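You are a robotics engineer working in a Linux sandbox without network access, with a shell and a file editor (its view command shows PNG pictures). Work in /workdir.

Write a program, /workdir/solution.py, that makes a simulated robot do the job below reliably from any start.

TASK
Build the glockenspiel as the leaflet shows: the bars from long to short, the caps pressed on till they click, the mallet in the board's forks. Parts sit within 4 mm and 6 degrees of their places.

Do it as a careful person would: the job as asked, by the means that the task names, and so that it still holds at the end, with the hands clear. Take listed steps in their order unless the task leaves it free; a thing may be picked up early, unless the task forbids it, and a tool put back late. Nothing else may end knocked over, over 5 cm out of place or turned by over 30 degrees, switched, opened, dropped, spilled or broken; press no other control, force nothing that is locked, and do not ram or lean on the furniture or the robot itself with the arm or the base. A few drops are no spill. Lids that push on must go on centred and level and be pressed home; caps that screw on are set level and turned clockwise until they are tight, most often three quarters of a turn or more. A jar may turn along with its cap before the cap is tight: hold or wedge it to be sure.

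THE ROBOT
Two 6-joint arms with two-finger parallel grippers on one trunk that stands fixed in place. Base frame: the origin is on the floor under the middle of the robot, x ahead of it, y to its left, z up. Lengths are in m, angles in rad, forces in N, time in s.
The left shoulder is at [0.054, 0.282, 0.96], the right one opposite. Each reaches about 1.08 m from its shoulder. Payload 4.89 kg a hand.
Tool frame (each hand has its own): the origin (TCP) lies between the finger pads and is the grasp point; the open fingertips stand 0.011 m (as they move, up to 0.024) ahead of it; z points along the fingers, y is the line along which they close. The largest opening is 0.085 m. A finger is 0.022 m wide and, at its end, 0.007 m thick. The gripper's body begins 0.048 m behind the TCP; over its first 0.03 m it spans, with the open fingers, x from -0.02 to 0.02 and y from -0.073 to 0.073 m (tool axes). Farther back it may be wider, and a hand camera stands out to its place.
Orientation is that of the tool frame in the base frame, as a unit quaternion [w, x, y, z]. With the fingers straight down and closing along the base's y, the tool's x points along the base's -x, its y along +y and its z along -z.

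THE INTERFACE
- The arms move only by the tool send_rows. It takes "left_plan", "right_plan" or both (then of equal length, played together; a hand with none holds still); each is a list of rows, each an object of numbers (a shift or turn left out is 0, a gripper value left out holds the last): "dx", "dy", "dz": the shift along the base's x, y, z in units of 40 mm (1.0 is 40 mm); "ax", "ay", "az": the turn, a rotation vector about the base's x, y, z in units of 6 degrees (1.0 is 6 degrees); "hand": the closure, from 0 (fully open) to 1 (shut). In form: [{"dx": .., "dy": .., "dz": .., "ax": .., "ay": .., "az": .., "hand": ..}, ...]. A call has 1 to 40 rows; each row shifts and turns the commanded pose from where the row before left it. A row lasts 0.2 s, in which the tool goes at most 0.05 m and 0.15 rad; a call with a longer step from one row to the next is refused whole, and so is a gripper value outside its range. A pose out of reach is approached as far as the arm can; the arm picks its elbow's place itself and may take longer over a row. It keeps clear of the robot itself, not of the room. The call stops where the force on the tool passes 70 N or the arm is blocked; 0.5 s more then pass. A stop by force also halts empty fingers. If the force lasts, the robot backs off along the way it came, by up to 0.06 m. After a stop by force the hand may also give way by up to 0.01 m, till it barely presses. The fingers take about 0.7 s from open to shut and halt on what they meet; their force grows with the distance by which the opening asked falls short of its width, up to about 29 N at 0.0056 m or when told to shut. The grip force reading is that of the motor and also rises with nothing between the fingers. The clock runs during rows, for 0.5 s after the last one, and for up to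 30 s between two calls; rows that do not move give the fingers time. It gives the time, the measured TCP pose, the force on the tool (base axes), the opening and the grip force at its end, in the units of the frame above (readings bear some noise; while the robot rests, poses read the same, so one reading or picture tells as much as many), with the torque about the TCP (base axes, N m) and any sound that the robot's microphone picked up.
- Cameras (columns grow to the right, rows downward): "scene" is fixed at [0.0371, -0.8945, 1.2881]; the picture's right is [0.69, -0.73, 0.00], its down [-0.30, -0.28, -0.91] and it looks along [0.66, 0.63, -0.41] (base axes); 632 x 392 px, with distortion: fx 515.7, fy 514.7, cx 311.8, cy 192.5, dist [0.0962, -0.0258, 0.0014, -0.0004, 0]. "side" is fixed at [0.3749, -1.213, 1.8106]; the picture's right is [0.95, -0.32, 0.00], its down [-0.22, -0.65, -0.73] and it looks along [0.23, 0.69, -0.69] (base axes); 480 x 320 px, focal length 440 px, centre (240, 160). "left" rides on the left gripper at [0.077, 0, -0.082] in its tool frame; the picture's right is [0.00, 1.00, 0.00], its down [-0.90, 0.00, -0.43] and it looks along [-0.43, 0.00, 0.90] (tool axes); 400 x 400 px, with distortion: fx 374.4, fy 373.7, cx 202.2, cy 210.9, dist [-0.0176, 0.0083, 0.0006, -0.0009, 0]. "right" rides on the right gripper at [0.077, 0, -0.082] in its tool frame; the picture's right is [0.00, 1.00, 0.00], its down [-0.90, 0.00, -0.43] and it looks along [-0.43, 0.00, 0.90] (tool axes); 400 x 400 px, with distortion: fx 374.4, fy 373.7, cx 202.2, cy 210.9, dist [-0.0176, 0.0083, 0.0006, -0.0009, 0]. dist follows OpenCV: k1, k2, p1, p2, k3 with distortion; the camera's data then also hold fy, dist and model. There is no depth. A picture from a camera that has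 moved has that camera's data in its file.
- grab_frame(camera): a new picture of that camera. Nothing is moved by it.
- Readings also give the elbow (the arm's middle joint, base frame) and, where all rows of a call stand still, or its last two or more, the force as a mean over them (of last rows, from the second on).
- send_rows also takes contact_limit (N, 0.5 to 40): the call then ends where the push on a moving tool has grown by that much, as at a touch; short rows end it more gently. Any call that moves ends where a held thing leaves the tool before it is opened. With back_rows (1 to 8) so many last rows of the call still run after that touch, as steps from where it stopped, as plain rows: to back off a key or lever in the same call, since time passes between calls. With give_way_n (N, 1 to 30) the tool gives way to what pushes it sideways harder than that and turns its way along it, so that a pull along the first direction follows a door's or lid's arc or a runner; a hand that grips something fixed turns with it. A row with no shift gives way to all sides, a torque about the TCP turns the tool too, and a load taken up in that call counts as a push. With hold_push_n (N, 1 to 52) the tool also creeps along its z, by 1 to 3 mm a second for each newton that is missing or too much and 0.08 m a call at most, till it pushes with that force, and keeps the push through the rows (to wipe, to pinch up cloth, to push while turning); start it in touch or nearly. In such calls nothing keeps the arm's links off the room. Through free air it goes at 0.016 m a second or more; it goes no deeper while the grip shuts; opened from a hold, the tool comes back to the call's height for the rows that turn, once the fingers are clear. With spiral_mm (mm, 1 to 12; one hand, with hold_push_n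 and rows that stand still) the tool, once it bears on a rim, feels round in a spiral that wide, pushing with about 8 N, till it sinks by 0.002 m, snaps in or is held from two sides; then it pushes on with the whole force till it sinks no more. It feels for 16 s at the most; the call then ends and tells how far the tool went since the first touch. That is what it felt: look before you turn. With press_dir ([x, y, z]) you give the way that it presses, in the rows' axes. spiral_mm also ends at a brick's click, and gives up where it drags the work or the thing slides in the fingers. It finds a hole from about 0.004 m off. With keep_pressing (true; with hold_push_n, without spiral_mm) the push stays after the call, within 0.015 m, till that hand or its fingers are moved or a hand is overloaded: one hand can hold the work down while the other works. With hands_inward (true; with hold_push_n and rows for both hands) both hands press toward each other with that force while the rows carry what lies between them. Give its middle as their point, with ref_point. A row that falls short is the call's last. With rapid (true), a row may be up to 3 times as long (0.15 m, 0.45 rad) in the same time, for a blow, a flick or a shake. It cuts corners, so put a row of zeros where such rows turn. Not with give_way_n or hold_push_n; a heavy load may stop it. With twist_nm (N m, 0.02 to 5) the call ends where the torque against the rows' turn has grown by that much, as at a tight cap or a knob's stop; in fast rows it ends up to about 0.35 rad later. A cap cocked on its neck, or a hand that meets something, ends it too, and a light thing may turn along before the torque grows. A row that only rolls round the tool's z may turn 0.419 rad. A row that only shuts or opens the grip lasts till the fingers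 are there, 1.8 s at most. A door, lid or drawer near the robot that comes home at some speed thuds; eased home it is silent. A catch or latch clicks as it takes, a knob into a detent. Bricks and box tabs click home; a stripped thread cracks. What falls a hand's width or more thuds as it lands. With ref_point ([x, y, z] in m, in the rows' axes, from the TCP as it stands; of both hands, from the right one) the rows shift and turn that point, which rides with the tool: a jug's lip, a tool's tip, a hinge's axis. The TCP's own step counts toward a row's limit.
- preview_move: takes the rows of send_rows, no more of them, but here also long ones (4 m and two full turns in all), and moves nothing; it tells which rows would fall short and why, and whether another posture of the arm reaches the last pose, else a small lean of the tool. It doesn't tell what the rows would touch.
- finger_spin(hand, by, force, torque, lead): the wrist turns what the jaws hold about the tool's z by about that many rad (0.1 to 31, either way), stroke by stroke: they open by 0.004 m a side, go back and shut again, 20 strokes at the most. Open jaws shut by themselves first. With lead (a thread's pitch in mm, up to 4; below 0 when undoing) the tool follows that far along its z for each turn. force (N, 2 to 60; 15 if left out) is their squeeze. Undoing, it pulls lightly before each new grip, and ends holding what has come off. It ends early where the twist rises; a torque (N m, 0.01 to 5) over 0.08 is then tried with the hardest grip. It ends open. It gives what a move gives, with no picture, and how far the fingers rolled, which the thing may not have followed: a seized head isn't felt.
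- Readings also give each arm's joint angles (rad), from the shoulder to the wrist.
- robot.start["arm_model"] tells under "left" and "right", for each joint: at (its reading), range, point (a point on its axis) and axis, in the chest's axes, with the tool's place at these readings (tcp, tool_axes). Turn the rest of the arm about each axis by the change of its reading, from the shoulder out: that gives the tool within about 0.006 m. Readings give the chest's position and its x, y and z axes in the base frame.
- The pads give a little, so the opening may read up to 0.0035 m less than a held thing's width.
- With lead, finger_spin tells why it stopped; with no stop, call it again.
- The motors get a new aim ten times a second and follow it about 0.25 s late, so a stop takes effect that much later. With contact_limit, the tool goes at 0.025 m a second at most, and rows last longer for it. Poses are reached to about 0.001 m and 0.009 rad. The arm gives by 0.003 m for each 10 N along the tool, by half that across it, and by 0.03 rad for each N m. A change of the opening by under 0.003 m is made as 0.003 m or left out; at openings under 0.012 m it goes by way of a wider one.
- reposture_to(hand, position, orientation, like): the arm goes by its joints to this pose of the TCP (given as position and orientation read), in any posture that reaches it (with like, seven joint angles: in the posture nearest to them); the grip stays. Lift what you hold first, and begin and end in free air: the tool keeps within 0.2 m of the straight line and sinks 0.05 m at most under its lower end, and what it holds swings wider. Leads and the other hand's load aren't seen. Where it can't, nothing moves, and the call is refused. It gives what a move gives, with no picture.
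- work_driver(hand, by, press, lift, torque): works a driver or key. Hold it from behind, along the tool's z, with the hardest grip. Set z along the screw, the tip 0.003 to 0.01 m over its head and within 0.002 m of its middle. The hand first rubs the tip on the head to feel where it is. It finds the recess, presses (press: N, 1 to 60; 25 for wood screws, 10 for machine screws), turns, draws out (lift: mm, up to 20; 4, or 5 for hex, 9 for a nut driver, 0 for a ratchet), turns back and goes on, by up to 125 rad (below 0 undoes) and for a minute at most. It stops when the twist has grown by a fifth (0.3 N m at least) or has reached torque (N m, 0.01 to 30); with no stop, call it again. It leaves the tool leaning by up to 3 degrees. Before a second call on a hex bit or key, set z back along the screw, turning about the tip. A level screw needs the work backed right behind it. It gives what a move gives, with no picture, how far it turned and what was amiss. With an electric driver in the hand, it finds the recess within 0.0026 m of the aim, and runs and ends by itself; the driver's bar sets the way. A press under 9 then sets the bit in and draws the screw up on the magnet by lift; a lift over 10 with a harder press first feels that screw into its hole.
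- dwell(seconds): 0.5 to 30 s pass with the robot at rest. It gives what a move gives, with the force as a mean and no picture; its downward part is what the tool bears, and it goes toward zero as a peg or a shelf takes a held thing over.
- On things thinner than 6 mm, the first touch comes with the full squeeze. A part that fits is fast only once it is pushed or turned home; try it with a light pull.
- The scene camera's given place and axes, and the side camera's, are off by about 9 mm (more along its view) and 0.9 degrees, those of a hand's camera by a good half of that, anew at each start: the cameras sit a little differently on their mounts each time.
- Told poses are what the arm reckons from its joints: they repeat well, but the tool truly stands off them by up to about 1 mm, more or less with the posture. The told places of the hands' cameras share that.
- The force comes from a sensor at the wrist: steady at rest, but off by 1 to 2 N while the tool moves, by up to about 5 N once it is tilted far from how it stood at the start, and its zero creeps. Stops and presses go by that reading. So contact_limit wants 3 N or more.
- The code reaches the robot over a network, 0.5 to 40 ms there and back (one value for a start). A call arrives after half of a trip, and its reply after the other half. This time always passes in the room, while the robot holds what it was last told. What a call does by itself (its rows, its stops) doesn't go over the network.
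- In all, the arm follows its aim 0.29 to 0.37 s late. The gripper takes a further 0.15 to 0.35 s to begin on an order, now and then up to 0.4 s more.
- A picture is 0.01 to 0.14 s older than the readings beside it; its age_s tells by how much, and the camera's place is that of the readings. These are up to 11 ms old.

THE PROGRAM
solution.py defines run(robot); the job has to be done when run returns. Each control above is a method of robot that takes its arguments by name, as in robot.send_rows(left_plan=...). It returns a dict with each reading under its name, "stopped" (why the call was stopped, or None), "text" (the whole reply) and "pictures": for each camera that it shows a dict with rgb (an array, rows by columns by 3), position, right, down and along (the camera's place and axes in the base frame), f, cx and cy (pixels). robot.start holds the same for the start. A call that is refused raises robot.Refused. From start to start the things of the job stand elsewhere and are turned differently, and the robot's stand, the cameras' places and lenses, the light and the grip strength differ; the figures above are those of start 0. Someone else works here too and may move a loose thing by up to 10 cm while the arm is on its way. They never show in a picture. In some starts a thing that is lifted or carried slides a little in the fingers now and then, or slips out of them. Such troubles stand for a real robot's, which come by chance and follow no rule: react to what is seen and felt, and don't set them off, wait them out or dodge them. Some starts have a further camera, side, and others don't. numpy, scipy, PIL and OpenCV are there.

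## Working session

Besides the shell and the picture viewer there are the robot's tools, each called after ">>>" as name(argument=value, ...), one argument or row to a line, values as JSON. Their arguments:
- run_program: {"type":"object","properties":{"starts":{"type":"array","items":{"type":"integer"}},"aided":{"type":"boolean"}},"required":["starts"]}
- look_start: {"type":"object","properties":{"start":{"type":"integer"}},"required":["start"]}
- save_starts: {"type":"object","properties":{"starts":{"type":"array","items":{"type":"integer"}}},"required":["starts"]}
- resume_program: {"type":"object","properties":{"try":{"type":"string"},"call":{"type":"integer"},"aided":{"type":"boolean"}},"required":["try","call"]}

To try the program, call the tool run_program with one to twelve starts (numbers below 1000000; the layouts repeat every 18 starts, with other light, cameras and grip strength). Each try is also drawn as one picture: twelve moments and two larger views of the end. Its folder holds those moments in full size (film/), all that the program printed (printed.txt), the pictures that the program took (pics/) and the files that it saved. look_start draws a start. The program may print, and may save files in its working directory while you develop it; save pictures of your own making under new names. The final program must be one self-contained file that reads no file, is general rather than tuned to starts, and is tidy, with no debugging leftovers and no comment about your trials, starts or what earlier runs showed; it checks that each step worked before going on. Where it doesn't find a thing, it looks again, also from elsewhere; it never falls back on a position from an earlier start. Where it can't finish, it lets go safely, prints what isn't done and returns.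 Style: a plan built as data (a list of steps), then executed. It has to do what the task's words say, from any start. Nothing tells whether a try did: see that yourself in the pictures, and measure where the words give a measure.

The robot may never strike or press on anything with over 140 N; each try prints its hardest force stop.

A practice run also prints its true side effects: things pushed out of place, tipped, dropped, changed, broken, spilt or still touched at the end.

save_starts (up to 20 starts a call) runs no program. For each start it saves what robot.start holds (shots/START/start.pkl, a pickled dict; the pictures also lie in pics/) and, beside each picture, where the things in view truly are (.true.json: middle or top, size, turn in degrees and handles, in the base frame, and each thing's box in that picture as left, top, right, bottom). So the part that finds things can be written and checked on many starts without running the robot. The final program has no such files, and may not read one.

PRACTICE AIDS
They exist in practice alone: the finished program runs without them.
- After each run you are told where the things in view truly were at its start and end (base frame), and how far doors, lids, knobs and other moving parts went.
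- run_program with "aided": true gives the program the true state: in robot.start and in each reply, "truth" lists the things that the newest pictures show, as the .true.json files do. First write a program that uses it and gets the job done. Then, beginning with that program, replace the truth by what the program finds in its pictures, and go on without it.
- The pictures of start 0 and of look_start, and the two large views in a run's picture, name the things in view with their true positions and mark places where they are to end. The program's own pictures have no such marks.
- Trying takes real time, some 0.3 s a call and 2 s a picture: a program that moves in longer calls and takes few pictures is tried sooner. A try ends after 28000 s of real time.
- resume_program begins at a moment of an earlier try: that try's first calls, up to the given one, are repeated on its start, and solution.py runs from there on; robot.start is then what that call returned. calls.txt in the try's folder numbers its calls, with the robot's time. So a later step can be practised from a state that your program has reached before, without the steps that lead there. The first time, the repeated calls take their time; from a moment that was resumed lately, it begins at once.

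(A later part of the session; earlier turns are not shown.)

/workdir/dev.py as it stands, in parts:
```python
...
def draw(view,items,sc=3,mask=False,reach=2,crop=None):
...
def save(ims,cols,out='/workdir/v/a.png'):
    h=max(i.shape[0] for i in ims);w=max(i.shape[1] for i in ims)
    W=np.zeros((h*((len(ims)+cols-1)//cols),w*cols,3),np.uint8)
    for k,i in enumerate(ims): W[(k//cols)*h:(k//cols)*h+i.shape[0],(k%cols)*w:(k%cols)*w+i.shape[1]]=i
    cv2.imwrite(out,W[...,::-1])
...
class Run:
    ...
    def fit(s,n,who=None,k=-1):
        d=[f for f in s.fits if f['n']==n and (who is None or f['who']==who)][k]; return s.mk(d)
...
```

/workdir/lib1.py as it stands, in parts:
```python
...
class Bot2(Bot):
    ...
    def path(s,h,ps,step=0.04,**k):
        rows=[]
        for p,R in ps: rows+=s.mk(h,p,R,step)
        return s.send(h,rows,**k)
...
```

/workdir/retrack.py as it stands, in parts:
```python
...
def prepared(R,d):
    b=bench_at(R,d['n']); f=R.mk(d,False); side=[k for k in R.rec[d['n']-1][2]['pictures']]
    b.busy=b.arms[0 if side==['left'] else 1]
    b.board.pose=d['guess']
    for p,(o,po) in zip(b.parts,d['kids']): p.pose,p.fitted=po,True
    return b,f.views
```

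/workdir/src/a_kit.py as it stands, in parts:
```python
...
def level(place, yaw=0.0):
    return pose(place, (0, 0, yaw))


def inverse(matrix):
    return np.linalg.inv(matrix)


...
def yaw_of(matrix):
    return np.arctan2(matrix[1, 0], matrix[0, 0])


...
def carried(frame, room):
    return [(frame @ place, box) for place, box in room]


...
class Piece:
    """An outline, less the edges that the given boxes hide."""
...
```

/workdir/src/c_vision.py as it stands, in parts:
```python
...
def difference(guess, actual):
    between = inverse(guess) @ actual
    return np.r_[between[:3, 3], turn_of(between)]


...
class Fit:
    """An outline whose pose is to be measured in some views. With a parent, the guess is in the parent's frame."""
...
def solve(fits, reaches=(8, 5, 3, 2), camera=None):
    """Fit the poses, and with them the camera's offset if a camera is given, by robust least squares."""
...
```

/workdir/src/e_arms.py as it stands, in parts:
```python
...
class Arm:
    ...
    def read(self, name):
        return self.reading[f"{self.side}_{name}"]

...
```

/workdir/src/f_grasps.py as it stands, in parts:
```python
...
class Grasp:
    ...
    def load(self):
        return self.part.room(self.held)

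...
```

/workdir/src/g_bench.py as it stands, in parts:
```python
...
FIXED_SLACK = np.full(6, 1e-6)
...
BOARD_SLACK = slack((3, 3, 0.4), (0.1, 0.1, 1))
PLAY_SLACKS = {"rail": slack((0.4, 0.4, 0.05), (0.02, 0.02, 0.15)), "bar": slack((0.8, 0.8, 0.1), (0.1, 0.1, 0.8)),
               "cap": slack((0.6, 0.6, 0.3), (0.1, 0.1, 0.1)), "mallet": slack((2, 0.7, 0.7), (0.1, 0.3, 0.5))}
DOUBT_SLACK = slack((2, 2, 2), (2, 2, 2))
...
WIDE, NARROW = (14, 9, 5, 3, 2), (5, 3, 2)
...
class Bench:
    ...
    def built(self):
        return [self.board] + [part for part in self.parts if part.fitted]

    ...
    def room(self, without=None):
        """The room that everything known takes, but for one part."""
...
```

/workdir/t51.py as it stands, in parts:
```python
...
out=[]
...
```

```bash
cd /workdir && d=$(ls -d runs/037_start138*); sed -n 1,36p $d/log.txt | cut -c1-200 | grep -v travel; cat > t60.py <<'E'
from dev import *
r=Run('037_start138')
ims=[]
for n in (170,175,155):
    f=r.fit(n,'track')
    v=f.views[-1]
    ims.append(draw(v,[(f.outline,f.pose)]+f.kids,sc=2))
f=r.fit(17,'calibrate')
ims.append(draw(f.views[0],[(f.outline,f.pose)],sc=2))
save(ims,2)
E
python3 t60.py
```

```text
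STEP find the board after #0
  fit board_guesses  [3] (814.9 -40.4 730.3|y94.6 t1.0) d (2.33 8.71 10.31|-0.44 -0.93 -1.37) sup 0.90 n468
  fit board_guesses  [3] (469.8 -316.4 720.8|y149.6 t0.1) d (1.24 -5.70 0.83|-0.04 0.09 1.58) sup 0.06 n24
  fit board_guesses  [3] (313.7 483.6 720.3|y108.2 t0.0) d (2.05 1.61 0.32|0.01 -0.04 0.20) sup 0.02 n8
  fit board_guesses  [3] (837.4 178.8 719.5|y13.3 t0.5) d (8.40 -8.59 -0.52|-0.11 0.45 5.27) sup 0.36 n190
  fit board_guesses  [3] (1230.0 73.6 718.9|y84.5 t1.0) d (-7.88 -7.01 -1.11|0.94 -0.31 0.46) sup 0.29 n146
  fit find_board  [5] (811.6 -44.9 709.6|y94.8 t0.1) d (3.03 -4.97 -10.43|-0.05 -0.12 -1.21) sup 0.99 n519
STEP calibrate the left camera after #7
  fit calibrate  [9, 11, 13, 15, 17] (808.6 -49.2 717.5|y95.1 t0.1) d (6.18 4.33 7.94|0.08 0.08 -0.94) sup 0.97 n2039
  camera (-2.83 -5.63 -5.86|-0.46 0.62 0.40) [0.99710137 0.9933994  1.010929  ]
  fit calibrate  [9, 11, 13, 15, 17] (809.0 -49.7 718.3|y94.8 t0.1) d (5.62 3.97 8.73|0.13 0.02 -1.25) sup 0.91 n1946
  camera (0.31 -4.22 -5.93|-0.37 0.18 0.50) [0.99710137 0.9933994  1.010929  ]
STEP calibrate the right camera after #17
  fit calibrate  [20, 22, 24, 26, 28] (808.4 -49.0 717.8|y95.1 t0.1) d (2.59 -1.60 -0.51|0.03 0.09 -0.90) sup 0.97 n2012
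  camera (-3.79 -0.58 -8.47|0.06 0.15 -0.26) [1.0246913  1.011396   0.96713614]
  fit calibrate  [20, 22, 24, 26, 28] (808.7 -49.2 718.5|y95.0 t0.1) d (2.39 -1.90 0.24|0.09 0.12 -1.03) sup 0.96 n2005
  camera (-2.34 1.65 -8.98|0.29 -0.07 -0.20) [1.0246913  1.011396   0.96713614]
STEP find the leaflet after #28
```

View /workdir/v/a.png

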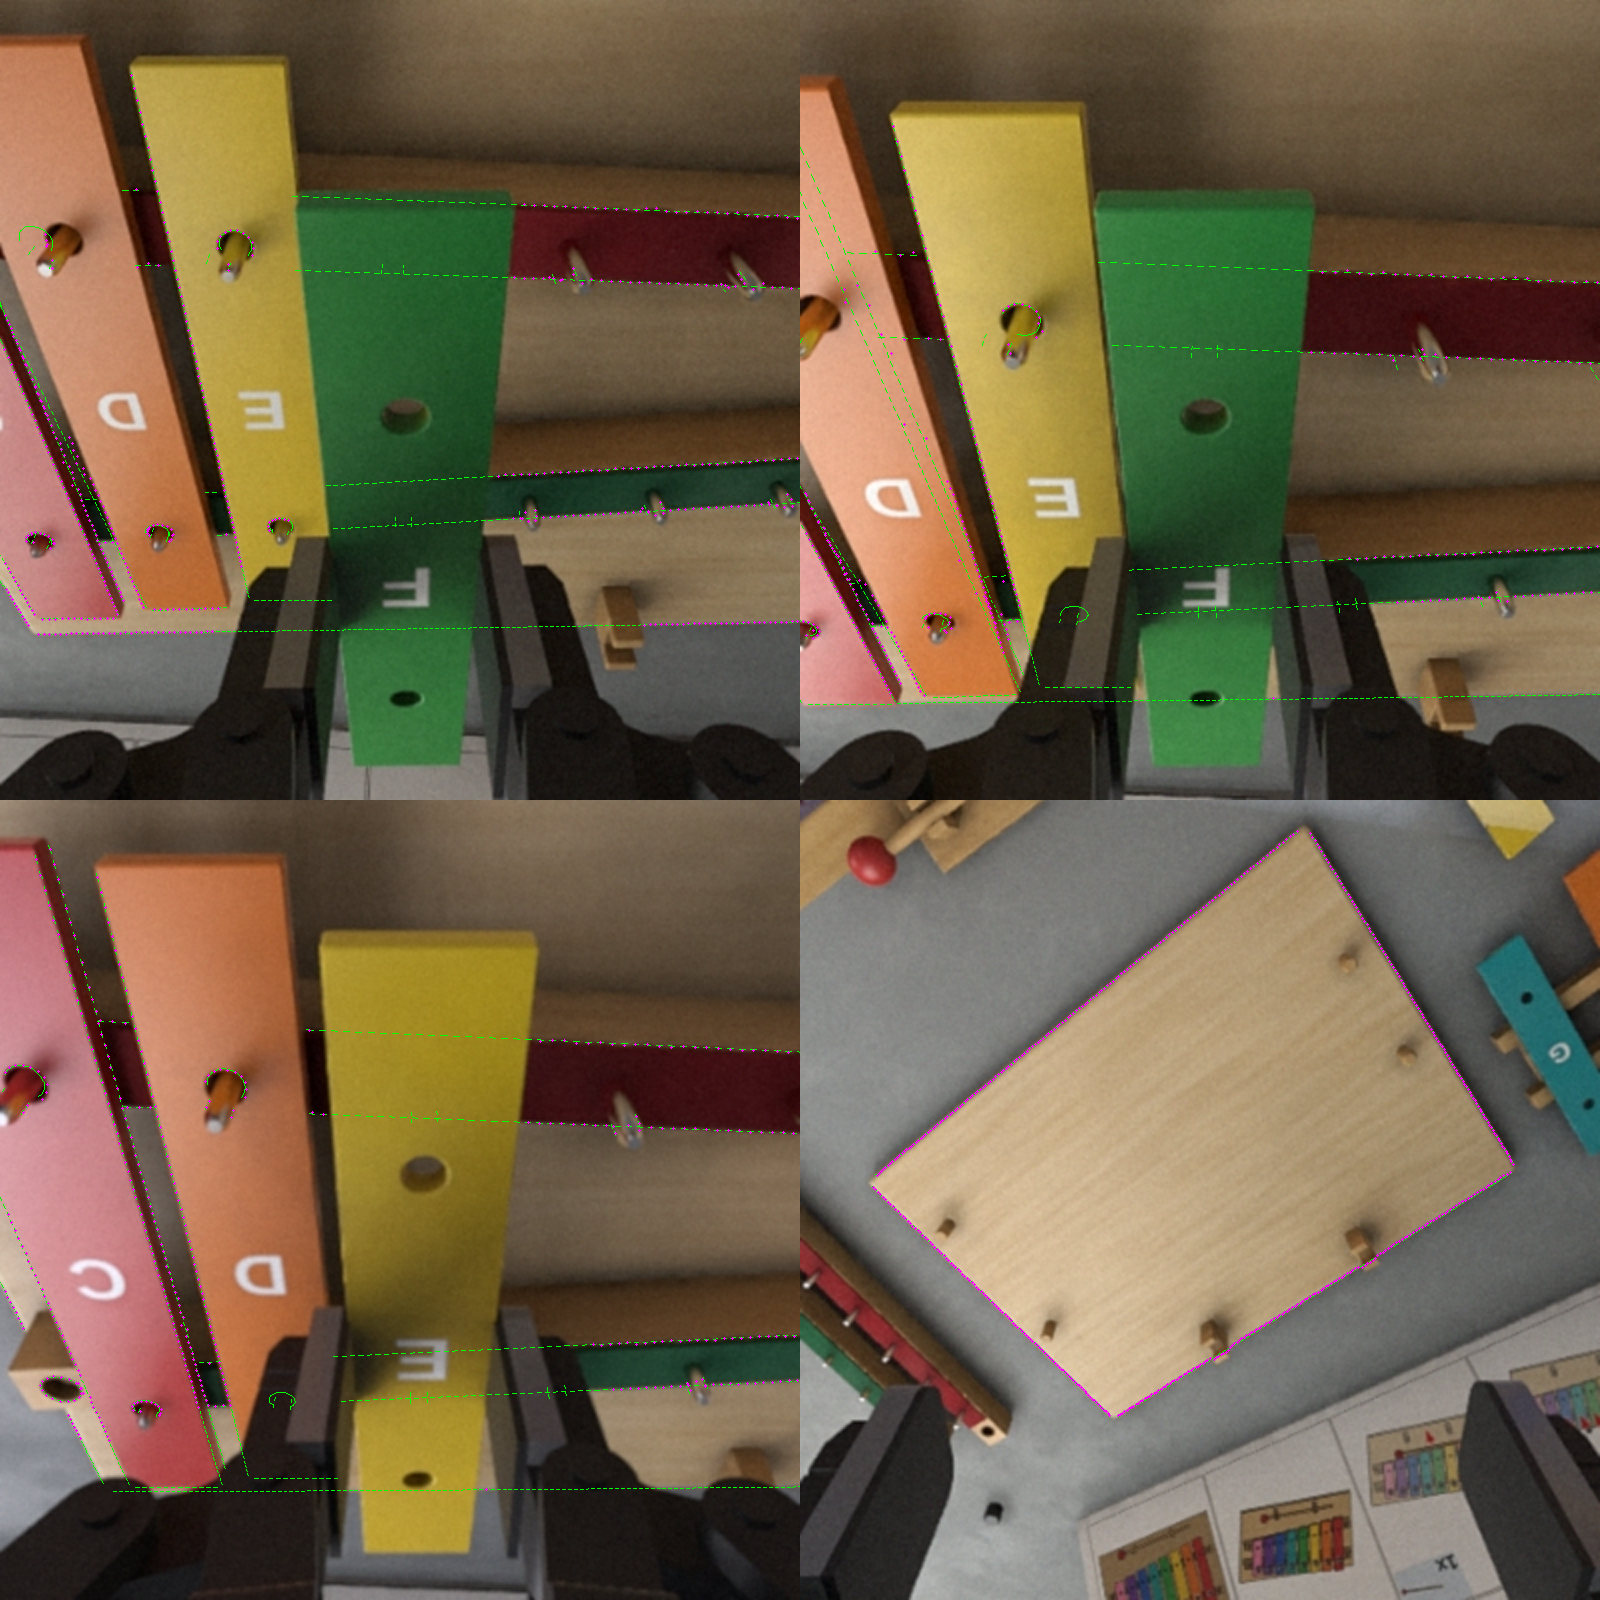

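```bash
cd /workdir && cat retrack.py; cat edit.py; cat margins.py; cat src/e_arms.py
```

```text
from dev import *
class FR:
    def __init__(s,st): s.start=st
def bench_at(R,n):
    """bench in the state of the step in which call n lies"""
    S=pickle.load(open(R.dir+'/states.pkl','rb')); st=max((s for s in S.values() if s['n']<n),key=lambda s:s['n'])
    b=Bench(FR(R.start))
    for p,(po,fi,cl,ra,*_) in zip([b.board]+b.parts,st['parts']): p.pose,p.fitted,p.clicked,p.rack_pose=po,fi,cl,ra
    for a,(off,g,t,base,m) in zip(b.arms,st['arms']): a.camera.offset,a.camera.gains,a.table=off,g,t
    b.leaflet=st['leaflet']; b.stands=st['stands']; return b
def prepared(R,d):
    b=bench_at(R,d['n']); f=R.mk(d,False); side=[k for k in R.rec[d['n']-1][2]['pictures']]
    b.busy=b.arms[0 if side==['left'] else 1]
    b.board.pose=d['guess']
    for p,(o,po) in zip(b.parts,d['kids']): p.pose,p.fitted=po,True
    return b,f.views
def _p(f): return '/workdir/src/'+f+('' if f.endswith('.py') else '.py')
def sub(f,a,b,n=1):
    s=open(_p(f)).read(); assert a in s,(f,a); open(_p(f),'w').write(s.replace(a,b,n))
def cut(f,a,b,new):
    s=open(_p(f)).read(); i=s.index(a); j=s.index(b,i) if b else len(s); open(_p(f),'w').write(s[:i]+new+s[j:])
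import sys,glob,re,collections,os,numpy as np
M=collections.defaultdict(list)
for pat in sys.argv[1:]:
  for d in sorted(glob.glob('runs/%s*'%pat)):
    name=os.path.basename(d).replace('_start',':'); L=open(d+'/log.txt').read().split('\n'); best={}; step=''
    for l in L:
        if l.startswith('STEP'): step=l[5:].split(' after')[0]
        m=re.match(r'  fit (see_held|confirm|calibrate|find_board) (.*?) ?\[(.*?)\].*sup ([\d.]+) n(\d+)',l)
        if m:
            kind=m[2].split(' ')[-1]; k=(m[1]+' '+kind,m[3].split(',')[0]+' '+m[2].split(' ')[0]); best[k]=max(best.get(k,0),float(m[4])) if m[1]!='calibrate' else float(m[4])
        m=re.match(r'  track (\d+) \[(.*?)\].*sup ([\d.]+)',l)
        if m: k=('track',m[2].split(',')[-1].strip()+'/'+m[1]); best[k]=max(best.get(k,0),float(m[3]))
        m=re.match(r'  seated (.*?) \[(.*?)\] \((.*?)\|(.*?)\) sup ([\d.]+) n(\d+)',l)
        if m:
            kind=m[1].split(' ')[-1]; w='review ' if step.startswith('check') else 'seated '; k=m[2].split(',')[-1].strip()+' '+m[1].split(' ')[0]
            best[(w+kind,k)]=float(m[5])
            lim=np.array([3,2.5,4,90,2.6,1.6] if kind=='mallet' else [3,3,3,4,3,4]); o=np.abs(np.array((m[3]+' '+m[4]).split(),float))/lim
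            best[(w+kind+' 1-off',k+' a%d'%o.argmax())]=round(1-o.max(),2)
    for (a,b),v in best.items(): M[a].append((v,name,b))
for a in sorted(M):
    v=sorted(M[a]); print('%-20s n%-4d'%(a,len(v)),' | '.join('%.2f %s #%s'%(x[0],x[1][4:] if len(sys.argv)==2 else x[1],x[2]) for x in v[:4]))


# ---------------------------------------------------------------- the arms

ROW_SHIFT, ROW_TURN, CALL_ROWS = 40 * MM, 6 * DEG, 40
FLANGE, WRIST_SIDE, WRIST_AHEAD = 0.242, 0.134, 0.1
LEAST_STRETCH, MOST_STRETCH, MOST_ROLL = 0.18, 0.808, 160 * DEG
USUAL_TABLE = 0.72  # only where the search begins: each arm measures the table's height for itself


class Trouble(Exception):
    """Something went wrong that another try may mend."""


def between(start, end, share):
    """The pose this share of the way from one pose to another."""
    matrix = pose(turn=share * turn_of(end @ inverse(start))) @ start
    matrix[:3, 3] = start[:3, 3] + share * (end - start)[:3, 3]
    return matrix


def rows_between(start, end, pace):
    """Rows that lead straight from one pose to another; at pace 1 they are as long as is still smooth."""
    shift, turn = (end - start)[:3, 3] / ROW_SHIFT, turn_of(end @ inverse(start)) / ROW_TURN
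    count = int(max(np.linalg.norm(shift), np.linalg.norm(turn) / 1.25) / pace) + 1
    return [dict(zip(("dx", "dy", "dz", "ax", "ay", "az"), (np.r_[shift, turn] / count).tolist()))] * count


class Arm:
    """One arm with its gripper and camera."""

    def __init__(self, robot, side):
        self.robot, self.side, self.reading = robot, side, robot.start
        self.sign = 1 if side == "left" else -1
        self.base = np.add(robot.start["chest position"], robot.start["arm_model"][side]["point"][0])
        self.camera, self.table = Camera(), USUAL_TABLE
        self.snapped = self.bumped = False
        self.mount = inverse(self.tool) @ told_pose(robot.start["pictures"][side])

    def read(self, name):
        return self.reading[f"{self.side}_{name}"]

    @property
    def tool(self):
        return pose(self.read("position"), Rotation.from_quat(np.roll(self.read("orientation"), -1)).as_rotvec())

    @property
    def opening(self):
        return self.read("width")

    def posture(self, tool):
        """How far the arm is stretched, and its wrist rolled, with the tool at this pose."""
        wrist = tool[:3, 3] - FLANGE * tool[:3, 2] - self.base
        swing = np.arctan2(wrist[1], wrist[0]) + self.sign * np.arcsin(min(1, WRIST_SIDE / np.hypot(*wrist[:2])))
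        link = unit(np.cross(tool[:3, 2], heading(swing + np.pi / 2)))
        forearm_end = wrist - WRIST_AHEAD * link
        stretch = np.hypot(forearm_end @ heading(swing), forearm_end[2])
        return stretch, np.arctan2(link @ tool[:3, 1], -link @ tool[:3, 0])

    def reaches(self, tool):
        stretch, roll = self.posture(tool)
        return LEAST_STRETCH < stretch < MOST_STRETCH and abs(roll) < MOST_ROLL

    def bearing(self, place):
        return np.arctan2(*(place - self.base)[1::-1])

    def send(self, rows, **options):
        """Play the rows; tells why they were stopped, if they were."""
        for first in range(0, len(rows), CALL_ROWS):
            plan = {f"{self.side}_plan": rows[first:first + CALL_ROWS]}
            self.reading = self.robot.send_rows(**plan, **options)
            self.snapped |= any(sound in str(self.reading.get("heard")) for sound in ("snap", "click"))
            if self.reading["stopped"]:
                self.bumped |= "passed its limit" in self.reading["stopped"]
                return self.reading["stopped"]
        return None

    def move(self, *poses, pace=1.0, opening=None, **options):
        """Go straight from pose to pose, setting the opening on the way if one is given; after a bump, by feel."""
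        if self.bumped:
            options.setdefault("contact_limit", 15.0)
        rows = [row for leg in zip((self.tool, *poses), poses) for row in rows_between(*leg, pace)]
        if opening is not None:
            rows[0] = {**rows[0], "hand": 1 - opening / FULL_OPENING}
        return self.send(rows, **options)

    def grip(self, opening):
        self.send([{"hand": 1 - opening / FULL_OPENING}])

    def look(self):
        picture = self.robot.grab_frame(camera=self.side)["pictures"][self.side]
        return View(picture, self.camera).behind([(self.tool, box) for box in finger_boxes(self.opening)])

    def settle(self, target, points):
        """Go to the target, and anew from above till these points of the tool's frame are right over their places."""
        self.move(target, pace=0.4)
        for _ in range(5):
            if apart(apply(self.tool, points), apply(target, points)).max() < 0.45 * MM:
                return
            aim = between(self.tool, target, 0.7)
            self.move(raised(aim, 8 * MM) @ pose(turn=np.array([0.7, 0.7, 1.2]) * DEG), aim, pace=0.12)

    def parking(self, swing):
        """A pose close to the arm's base and high up, in this direction or farther out."""
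        swing = self.sign * max(self.sign * swing, 5 * DEG)
        return shifted(stance(swing), self.base + 0.38 * heading(swing) + 0.17 * UP)

    def viewpoint(self, target, distance, yaw, lean, cant=0.0):
        """The tool pose at which the camera has the target in the clear middle of its picture."""
        tool = stance(yaw, lean, cant)
        return shifted(tool, target - apply(tool @ self.mount, (0, -0.08 * distance, distance)))
```

```bash
cd /workdir && cp -r src src_bak_ctx6 && cat > t61.py <<'E'
from retrack import *
import time
def new_built(self, views, guess, doubted, loose_doubt=False):
    def outline(part):
        others = [box for other in self.built if other is not part for box in other.room()]
        return [Piece(part.outline, carried(inverse(part.pose), others))]
    board = Fit(outline(self.board), level((*guess[:2, 3], self.table), yaw_of(guess)), BOARD_SLACK, views)
    fits = {self.board: board}
    for part in self.built[1:]:
        fits[part] = Fit(outline(part), part.seat, FIXED_SLACK, views, board)
    solve(list(fits.values()), (14,9,5))
    for part in self.built[1:]:
        fits[part].slack = DOUBT_SLACK if part in doubted else PLAY_SLACKS[part.kind]
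    solve(list(fits.values()), NARROW)
    return fits
def summary(b,fits,doubted):
    sure=[f for p,f in fits.items() if p not in doubted]
    sup=sum(f.found for f in sure)/max(33,sum(f.visible for f in sure))
    play=max([(np.abs(f.off/f.slack).max(),p.name) for p,f in fits.items() if p not in doubted and p is not b.board]+[(0,'')])
    return sup,play,fits[b.rails[0]].pose
if __name__=='__main__':
  for name in sys.argv[1:]:
    for dn in sorted(glob.glob('runs/%s*'%name)):
        R=Run(os.path.basename(dn)); out=[]
        log=open(R.dir+'/log.txt').read()
        for d in R.fits:
            if d['who']!='track' or len(d['kids'])<2: continue
            b,views=prepared(R,d)
            calls=[v.picture.get('call') for v in views]
            doubted=[p for p in b.parts if '  seated %s %s'%(p.name,calls) in log]
            rec=d['kids'][0][1]
            oplay=max([(np.abs(difference(d['pose']@p.seat,p.pose)/PLAY_SLACKS[p.kind]).max(),p.name) for p in b.built[1:] if p not in doubted]+[(0,'')])
            fits=new_built(b,views,d['guess'],doubted)
            sup,play,rp=summary(b,fits,doubted)
            out.append(dict(n=d['n'],calls=calls,k=len(d['kids']),arm=b.busy.side,old=rec,new=rp,oplay=oplay,play=play,sup=sup,doubt=[(p.name,fits[p].off,fits[p].support,fits[p].count,difference(d['pose']@p.seat,p.pose)) for p in doubted]))
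        pickle.dump(out,open('/tmp/t61_%s.pkl'%os.path.basename(dn),'wb'))
        D=np.array([difference(o['old'],o['new']) for o in out])
        print(os.path.basename(dn),len(out),'max dx %.2f'%(np.abs(D[:,0]).max()*1000),'n>0.4:',(np.abs(D[:,0])>0.0004).sum(),'oplay>4:',sum(o['oplay'][0]>4 for o in out),'play>4:',sum(o['play'][0]>4 for o in out),'minsup %.2f'%min(o['sup'] for o in out),flush=True)
E
(OMP_NUM_THREADS=1 timeout 560 python3 t61.py 037_start138 037_start130 037_start127 037_start128 037_start129 037_start131 > /tmp/a1.txt 2>&1 &) ; OMP_NUM_THREADS=1 timeout 560 python3 t61.py 037_start132 037_start133 037_start134 037_start135 037_start136; cat /tmp/a1.txt
```

```text
037_start132 57 max dx 0.49 n>0.4: 1 oplay>4: 0 play>4: 0 minsup 0.09
037_start133 56 max dx 0.52 n>0.4: 1 oplay>4: 2 play>4: 0 minsup 0.78
037_start134 57 max dx 0.44 n>0.4: 1 oplay>4: 5 play>4: 0 minsup 0.74
037_start135 72 max dx 3.09 n>0.4: 8 oplay>4: 0 play>4: 0 minsup 0.12
037_start136 56 max dx 1.41 n>0.4: 2 oplay>4: 0 play>4: 0 minsup 0.78
037_start138 60 max dx 3.08 n>0.4: 43 oplay>4: 4 play>4: 0 minsup 0.12
037_start130 65 max dx 3.39 n>0.4: 3 oplay>4: 0 play>4: 0 minsup 0.17
037_start127 56 max dx 0.26 n>0.4: 0 oplay>4: 0 play>4: 0 minsup 0.77
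037_start128 58 max dx 0.84 n>0.4: 2 oplay>4: 1 play>4: 1 minsup 0.72
037_start129 59 max dx 3.51 n>0.4: 1 oplay>4: 3 play>4: 0 minsup 0.08
Traceback (most recent call last):
  File "/workdir/t61.py", line 38, in <module>
    print(os.path.basename(dn),len(out),'max dx %.2f'%(np.abs(D[:,0]).max()*1000),'n>0.4:',(np.abs(D[:,0])>0.0004).sum(),'oplay>4:',sum(o['oplay'][0]>4 for o in out),'play>4:',sum(o['play'][0]>4 for o in out),'minsup %.2f'%min(o['sup'] for o in out),flush=True)
                                                              ~^^^^^
IndexError: too many indices for array: array is 1-dimensional, but 2 were indexed
```

```bash
cd /workdir && cat > t62.py <<'E'
from dev import *
for name in sys.argv[1:]:
    for fn in sorted(glob.glob('/tmp/t61_%s*'%name)):
        O=pickle.load(open(fn,'rb'))
        if not O: continue
        good=[o for o in O if o['sup']>0.6]
        ref=good[len(good)//2]['new']
        print(fn[9:-4])
        for arm in('left','right'):
            for w in('old','new'):
                D=np.array([difference(ref,o[w])[:3]*1000 for o in good if o['arm']==arm])
                if len(D): print('  ',arm,w,len(D),'mean',D.mean(0).round(2),'sd',D.std(0).round(2))
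        if len(sys.argv)==2:
          for o in O:
            d=difference(o['old'],o['new'])
            if abs(d[0])>0.0004 or o['sup']<0.7: print('    ',o['calls'],o['k'],o['arm'][0],'old',(difference(ref,o['old'])[:3]*1000).round(1),'new',(difference(ref,o['new'])[:3]*1000).round(1),'%.1f %s'%o['oplay'],'| %.1f %s'%o['play'],'%.2f'%o['sup'])
E
python3 t62.py 037_start138 | head -40; python3 t62.py 037_start130; python3 t62.py 037_start135;  python3 t62.py 037_start136
```

```text
037_start138
   left old 50 mean [-2.33  0.14  0.06] sd [0.84 0.42 0.33]
   left new 50 mean [-0.19  0.17  0.07] sd [0.48 0.38 0.21]
   right old 7 mean [-0.46  0.89  0.32] sd [0.16 0.35 0.22]
   right new 7 mean [-0.45  0.9   0.33] sd [0.16 0.34 0.19]
     [170] 5 l old [-2.7 -0.   0.2] new [-0.3  0.   0.1] 2.8 orange bar | 1.2 red rail 0.92
     [170, 172] 5 l old [-2.7 -0.2 -0.2] new [-0.1 -0.1 -0.1] 4.1 orange bar | 1.5 red rail 0.92
     [170, 175] 5 l old [-3.1 -0.3 -0.4] new [-0.2 -0.2 -0.1] 3.9 orange bar | 1.6 red rail 0.92
     [180] 5 l old [-2.4 -0.1 -0. ] new [-0.   0.1  0.1] 2.7 orange bar | 1.2 red bar 0.92
     [180, 184] 5 l old [-2.8 -0.1  0. ] new [ 0. -0.  0.] 3.6 orange bar | 1.4 red rail 0.93
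     [189] 5 l old [-2.6  0.2 -0.1] new [-0.   0.3 -0. ] 2.0 orange bar | 1.1 red rail 0.92
     [189, 192] 5 l old [-2.4  0.6  0.9] new [0.  0.4 0.5] 3.6 orange bar | 1.3 red rail 0.92
     [197] 5 l old [-2.8 -0.1 -0.1] new [-0.1 -0.   0.1] 2.6 orange bar | 1.1 red bar 0.92
     [197, 200] 5 l old [-2.9 -0.1  0. ] new [-0.1 -0.1  0. ] 3.3 orange bar | 1.4 red rail 0.94
     [226, 224, 228, 234] 5 l old [252.2 229.1   0.3] new [252.9 228.9   0.4] 0.2 orange bar | 0.2 red bar 0.12
     [243] 5 l old [-2.7 -0.3 -0. ] new [-0.3 -0.2 -0. ] 2.8 orange bar | 1.1 red rail 0.92
     [243, 248] 5 l old [-2.9 -0.4 -0.4] new [-0.1 -0.2 -0.1] 4.1 orange bar | 1.4 red rail 0.92
     [243, 252] 5 l old [-3.1 -0.5 -0.8] new [-0.  -0.4 -0.6] 4.4 orange bar | 1.5 red bar 0.92
     [257] 5 l old [-2.5  0.  -0. ] new [-0.1  0.1  0. ] 2.5 orange bar | 1.1 red bar 0.92
     [257, 260] 5 l old [-2.6  0.3  0.5] new [0.  0.2 0.3] 3.9 orange bar | 1.3 red rail 0.92
     [265] 5 l old [-2.5 -0.  -0.1] new [-0.1  0.1  0. ] 2.2 orange bar | 1.1 red rail 0.93
     [265, 270] 5 l old [-2.9  0.2  0.3] new [0.1 0.1 0.2] 3.9 orange bar | 1.4 red rail 0.93
     [275] 5 l old [-2.3 -0.  -0. ] new [-0.  0.  0.] 2.3 orange bar | 1.2 red rail 0.92
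     [275, 279] 5 l old [-2.8  0.1  0.2] new [0.  0.  0.1] 3.6 orange bar | 1.4 red rail 0.93
     [304, 302, 306, 312] 5 l old [258.6 228.8   0.4] new [257.8 228.7   0.3] 0.3 yellow bar | 0.3 orange bar 0.13
     [321] 5 l old [-2.7  0.1 -0.1] new [-0.2  0.2 -0.1] 2.8 orange bar | 1.1 red rail 0.92
     [321, 325] 5 l old [-2.9  0.3  0.3] new [-0.1  0.2  0.1] 3.8 orange bar | 1.4 red rail 0.92
     [330] 5 l old [-2.4  0.2  0.1] new [0.  0.3 0.1] 2.6 orange bar | 1.1 red rail 0.92
     [330, 332] 5 l old [-2.5  0.1  0.2] new [0.1 0.2 0.1] 3.9 orange bar | 1.4 red rail 0.92
     [337] 5 l old [-2.7  0.  -0.1] new [-0.1  0.2  0.1] 1.6 yellow bar | 1.1 red rail 0.92
     [337, 339] 5 l old [-3.   0.2  0.4] new [-0.1  0.1  0.2] 3.4 orange bar | 1.4 red rail 0.93
     [337, 341] 5 l old [-2.9  0.4  0.6] new [-0.   0.2  0.4] 3.7 orange bar | 1.3 red rail 0.93
     [346] 5 l old [-2.7 -0.2 -0. ] new [ 0.  -0.   0.2] 2.6 orange bar | 1.1 red rail 0.92
     [346, 350] 5 l old [-2.8 -0.3 -0.2] new [-0.  -0.2 -0.1] 3.8 orange bar | 1.4 red rail 0.94
     [346, 352] 5 l old [-2.8 -0.3 -0.3] new [-0.  -0.2 -0.1] 3.7 orange bar | 1.4 red rail 0.94
     [378, 376, 380, 386] 5 l old [250.6 229.4   0.4] new [252.  229.1   0.3] 0.3 yellow bar | 0.3 red bar 0.12
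     [395] 5 l old [-2.2 -0.2  0. ] new [ 0.2 -0.   0.1] 2.8 orange bar | 1.1 red rail 0.92
     [395, 397] 5 l old [-2.8 -0.2 -0.4] new [ 0.1 -0.2 -0.3] 4.0 orange bar | 1.3 red rail 0.92
     [395, 399] 5 l old [-2.5  0.2  0.5] new [0.2 0.2 0.4] 3.5 orange bar | 1.3 red rail 0.93
     [395, 401] 5 l old [-2.4  0.1  0.4] new [0.1 0.1 0.3] 3.8 orange bar | 1.3 red rail 0.92
037_start130
   left old 24 mean [-0.41 -0.34 -0.44] sd [0.33 0.43 0.37]
   left new 24 mean [-0.37 -0.34 -0.45] sd [0.3  0.45 0.37]
   right old 37 mean [-0.13 -0.67  0.04] sd [0.22 0.52 0.24]
   right new 37 mean [-0.13 -0.67  0.04] sd [0.23 0.52 0.23]
     [181] 6 l old [-1.3 -0.7 -0.1] new [-0.7 -0.8 -0.3] 3.4 orange bar | 1.7 red bar 0.88
     [436] 18 r old [-0.5 -1.1 -0.2] new [-0.5 -1.1 -0.2] 0.1 blue bar | 0.1 blue bar 0.36
     [445, 443, 447, 453] 18 l old [119.6 171.7  -0.3] new [118.9 173.   -0.4] 0.9 yellow bar | 2.2 teal bar 0.17
     [477] 18 r old [-0.4 -0.9 -0.2] new [-0.4 -0.9 -0.2] 0.1 teal bar | 0.1 teal bar 0.36
     [486, 484, 488, 494] 18 l old [119.7 172.1  -0.3] new [119.7 175.6  -0.4] 2.5 teal bar | 1.5 teal bar 0.20
037_start135
   left old 33 mean [ 0.3   0.08 -0.29] sd [0.8  0.55 0.24]
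   left new 33 mean [ 0.07  0.09 -0.3 ] sd [0.29 0.54 0.24]
   right old 38 mean [0.06 0.12 0.18] sd [0.47 0.48 0.28]
   right new 38 mean [0.12 0.15 0.19] sd [0.45 0.45 0.28]
     [136, 143] 3 l old [-0.4  1.2 -0.8] new [ 0.   0.9 -0.7] 1.1 red rail | 1.0 red rail 0.96
     [157] 4 l old [ 1.8  0.  -0.5] new [ 0.2  0.3 -0.7] 2.1 orange bar | 1.2 orange bar 0.95
     [157, 159] 4 l old [ 1.8 -0.1 -0.3] new [ 0.3  0.1 -0.4] 1.9 orange bar | 1.0 orange bar 0.95
     [157, 162] 4 l old [ 1.6 -0.  -0.4] new [ 0.2  0.2 -0.5] 1.6 orange bar | 1.0 orange bar 0.95
     [167] 5 l old [ 3.4  0.  -0.4] new [ 0.3  0.1 -0.5] 3.4 orange bar | 1.1 orange bar 0.93
     [310, 312] 12 r old [-0.5 -0.1 -0.5] new [-0.1 -0.  -0.4] 1.2 blue bar | 1.6 yellow bar 0.87
     [330, 334] 13 r old [-0.3  0.2 -0. ] new [0.3 0.3 0.2] 2.1 red rail | 2.3 red rail 0.92
     [436, 434, 438, 444] 16 l old [171.  -20.6  -0.4] new [170.2 -20.9  -0.3] 1.3 yellow bar | 1.3 yellow bar 0.12
037_start136
   left old 18 mean [-0.75  0.46  0.11] sd [0.24 0.32 0.15]
   left new 18 mean [-0.76  0.43  0.12] sd [0.24 0.22 0.15]
   right old 38 mean [0.06 1.18 0.52] sd [0.43 0.7  0.29]
   right new 38 mean [-0.01  1.18  0.52] sd [0.42 0.69 0.28]
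     [310, 314] 13 r old [0.8 0.9 1.3] new [-0.6  0.8  1.2] 1.8 red rail | 1.1 yellow bar's cap 0.96
     [310, 317] 13 r old [0.8 1.  1.2] new [-0.6  0.9  1.2] 2.0 red rail | 1.0 yellow bar's cap 0.96
```

```bash
cd /workdir && d=$(ls -d runs/037_start130*); awk '/STEP fit the mallet/,/STEP check/' $d/log.txt | grep -v "travel\|candidates" | cut -c1-170 | head -50; cat > t60.py <<'E'
from dev import *
r=Run('037_start130')
ims=[]
for n in [d['n'] for d in r.fits if d['who']=='track' and len(d['kids'])==18 and len(d['views'])<=2][-5:][:4]:
    f=r.fit(n,'track')
    v=f.views[-1]; print(n)
    ims.append(draw(v,[(f.outline,f.pose)]+f.kids,sc=2,mask=True))
save(ims,2)
E
python3 t60.py
```

```text
STEP fit the mallet after #426
plan mallet (677.1 -18.8 740.9|y-73.4 t0.0) right lean -5 cant 17 x 19 open 23 turns 0 0 1.8s
  fit confirm mallet [428] (677.2 -19.3 741.0|y-73.5 t0.0) d (0.50 -0.09 -0.04|0.00 0.01 -0.08) sup 1.00 n35
   #429 grab r n1  t616 [687.2 -36.  788.5] F [0.5, 0.6, 0.5] w22.8   
   #430 grab r n1 {'contact_limit': 5.0} t618 [687.4 -36.  757.7] F [0.8, 1.1, -0.1] w22.8   
   #431 grab r n1  t619 [687.5 -36.  758. ] F [0.9, 1.1, 0.1] w6.8   
  fit see_held mallet [432] (676.7 -19.5 741.1|y-73.9 t0.4) d (0.03 -0.48 0.12|-0.00 -0.44 -0.43) sup 0.97 n29
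  fit see_held mallet [432] (676.7 -19.5 741.1|y-73.9 t0.4) d (0.03 -0.48 0.12|-0.00 -0.44 -0.43) sup 0.97 n29
  fit see_held mallet [436] (952.6 -86.4 795.7|y90.3 t0.6) d (-0.49 0.30 -0.21|-0.00 0.73 0.27) sup 0.62 n18
  fit see_held mallet [436] (952.3 -87.1 795.7|y90.7 t0.6) d (-1.17 0.66 -0.20|-0.00 0.73 0.59) sup 1.00 n31
  track 19 [436] (856.2 -87.3 719.5|y90.5 t0.0) d (-0.41 -0.00 -0.00|0.00 -0.00 0.02) sup 1.00
TROUBLE #436 the board isn't where it was
   #439 set_down r n1 {'contact_limit': 5.0} t644 [687.6 -36.7 757.7] F [0.1, 0.9, 3.9] w6.8   
   #440 release r n1  t645 [687.  -37.1 756.4] F [1.3, 1.1, -0.1] w14.8   
   #441 release r n4  t646 [687.4 -36.9 806.8] F [0.5, 0.6, -0.3] w14.8   
  track 19 [445, 443, 447, 453] (856.0 -86.6 718.7|y90.5 t0.2) d (0.28 0.21 -0.63|0.13 0.14 -0.03) sup 0.94
  track 19 [445, 443, 447, 453] (856.0 -86.6 718.7|y90.5 t0.2) d (0.29 0.20 -0.63|0.13 0.14 -1.52) sup 0.94
  track 19 [445, 443, 447, 453] (648.6 -12.9 719.3|y15.3 t0.0) d (3.66 -3.17 -0.08|0.00 0.01 -0.70) sup 0.16
plan mallet (676.1 -20.3 740.9|y-72.9 t0.0) right lean -5 cant 17 x 19 open 23 turns 0 0 1.7s
  fit confirm mallet [469] (676.0 -20.6 741.0|y-73.0 t0.0) d (0.24 -0.09 -0.01|-0.00 0.00 -0.08) sup 1.00 n35
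   #470 grab r n1  t692 [687.  -37.4 788.3] F [0.7, 1.5, 0.4] w23.2   
   #471 grab r n1 {'contact_limit': 5.0} t694 [686.3 -37.3 758.6] F [0.6, 1.5, -0.4] w23.2   
   #472 grab r n1  t695 [686.2 -37.3 758.6] F [0.8, 1.3, 0.1] w6.8   
  fit see_held mallet [473] (675.3 -20.7 741.1|y-73.6 t0.2) d (-0.11 -0.71 0.06|-0.00 -0.23 -0.64) sup 1.00 n30
  fit see_held mallet [473] (675.3 -20.7 741.1|y-73.6 t0.2) d (-0.12 -0.71 0.07|-0.00 -0.25 -0.64) sup 1.00 n30
  fit see_held mallet [477] (951.1 -88.0 794.2|y90.6 t0.8) d (-0.89 0.49 -0.12|-0.00 0.45 0.44) sup 1.00 n31
  fit see_held mallet [477] (951.1 -88.0 794.2|y90.6 t0.8) d (-0.87 0.49 -0.14|-0.00 0.52 0.44) sup 1.00 n31
  track 19 [477] (856.0 -87.1 719.5|y90.6 t0.0) d (-0.53 -0.00 0.00|0.00 -0.00 0.09) sup 1.00
TROUBLE #477 the board isn't where it was
   #480 set_down r n1 {'contact_limit': 5.0} t720 [687.2 -37.8 758.4] F [-0.3, 2.4, 4.0] w6.8   
   #481 release r n1  t721 [687.2 -37.7 756.2] F [0.5, 1.0, 0.7] w14.8   
   #482 release r n4  t722 [686.8 -37.7 807.1] F [0.2, 0.7, 0.4] w14.8   
  track 19 [486, 484, 488, 494] (856.0 -86.5 718.6|y90.5 t0.1) d (0.08 0.02 -0.74|0.14 -0.04 0.04) sup 0.94
  track 19 [486, 484, 488, 494] (856.0 -86.5 718.6|y90.5 t0.1) d (0.08 0.02 -0.74|0.14 -0.04 -1.47) sup 0.94
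  track 19 [486, 484, 488, 494] (648.4 -12.8 719.4|y15.6 t0.0) d (3.68 -3.37 -0.00|0.01 -0.00 -0.39) sup 0.18
plan mallet (675.0 -21.2 740.9|y-72.4 t0.0) right lean -5 cant 17 x 19 open 23 turns 0 0 1.7s
  fit confirm mallet [510] (675.1 -21.9 740.9|y-72.5 t0.0) d (0.75 -0.12 -0.06|0.00 0.01 -0.11) sup 1.00 n35
   #511 grab r n1  t768 [685.4 -38.3 788.3] F [0.5, 1.3, 0.5] w22.8   
   #512 grab r n1 {'contact_limit': 5.0} t770 [685.9 -38.  758.9] F [0.2, 0.6, 0.5] w22.8   
   #513 grab r n1  t771 [686.  -38.  758.8] F [0.3, 0.7, 0.6] w6.8   
  fit see_held mallet [514] (674.4 -22.1 740.9|y-73.1 t0.2) d (0.02 -0.70 -0.00|-0.00 -0.18 -0.63) sup 1.00 n30
  fit see_held mallet [514] (674.5 -22.1 741.1|y-73.1 t0.5) d (0.00 -0.66 0.15|-0.00 -0.52 -0.59) sup 1.00 n29
  fit see_held mallet [518] (951.9 -86.4 792.0|y91.1 t0.7) d (-0.90 0.55 -0.13|0.00 0.53 0.49) sup 1.00 n29
  fit see_held mallet [518] (951.8 -86.5 791.9|y91.2 t0.7) d (-0.94 0.60 -0.16|-0.00 0.58 0.53) sup 1.00 n30
  track 19 [518] (856.0 -87.3 719.5|y90.6 t0.0) d (-0.78 -0.00 0.01|0.00 0.00 0.12) sup 1.00
   #519 settle r n2  t784 [944.9 -66.4 785. ] F [-0.5, 1.0, 0.1] w6.8   
   #520 settle r n4  t786 [945.  -67.5 785.9] F [0.4, 0.8, -0.1] w6.8   
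   #521 settle r n4  t787 [945.2 -66.9 784.5] F [0.8, 1.5, 0.8] w6.8   
  fit see_held mallet [522] (950.8 -86.7 766.6|y90.8 t0.6) d (-0.44 0.31 0.19|0.00 -0.66 0.28) sup 1.00 n30
  fit see_held mallet [522] (950.8 -86.7 766.6|y90.8 t0.6) d (-0.44 0.31 0.18|0.00 -0.65 0.28) sup 1.00 n30
422
436
477
518
```

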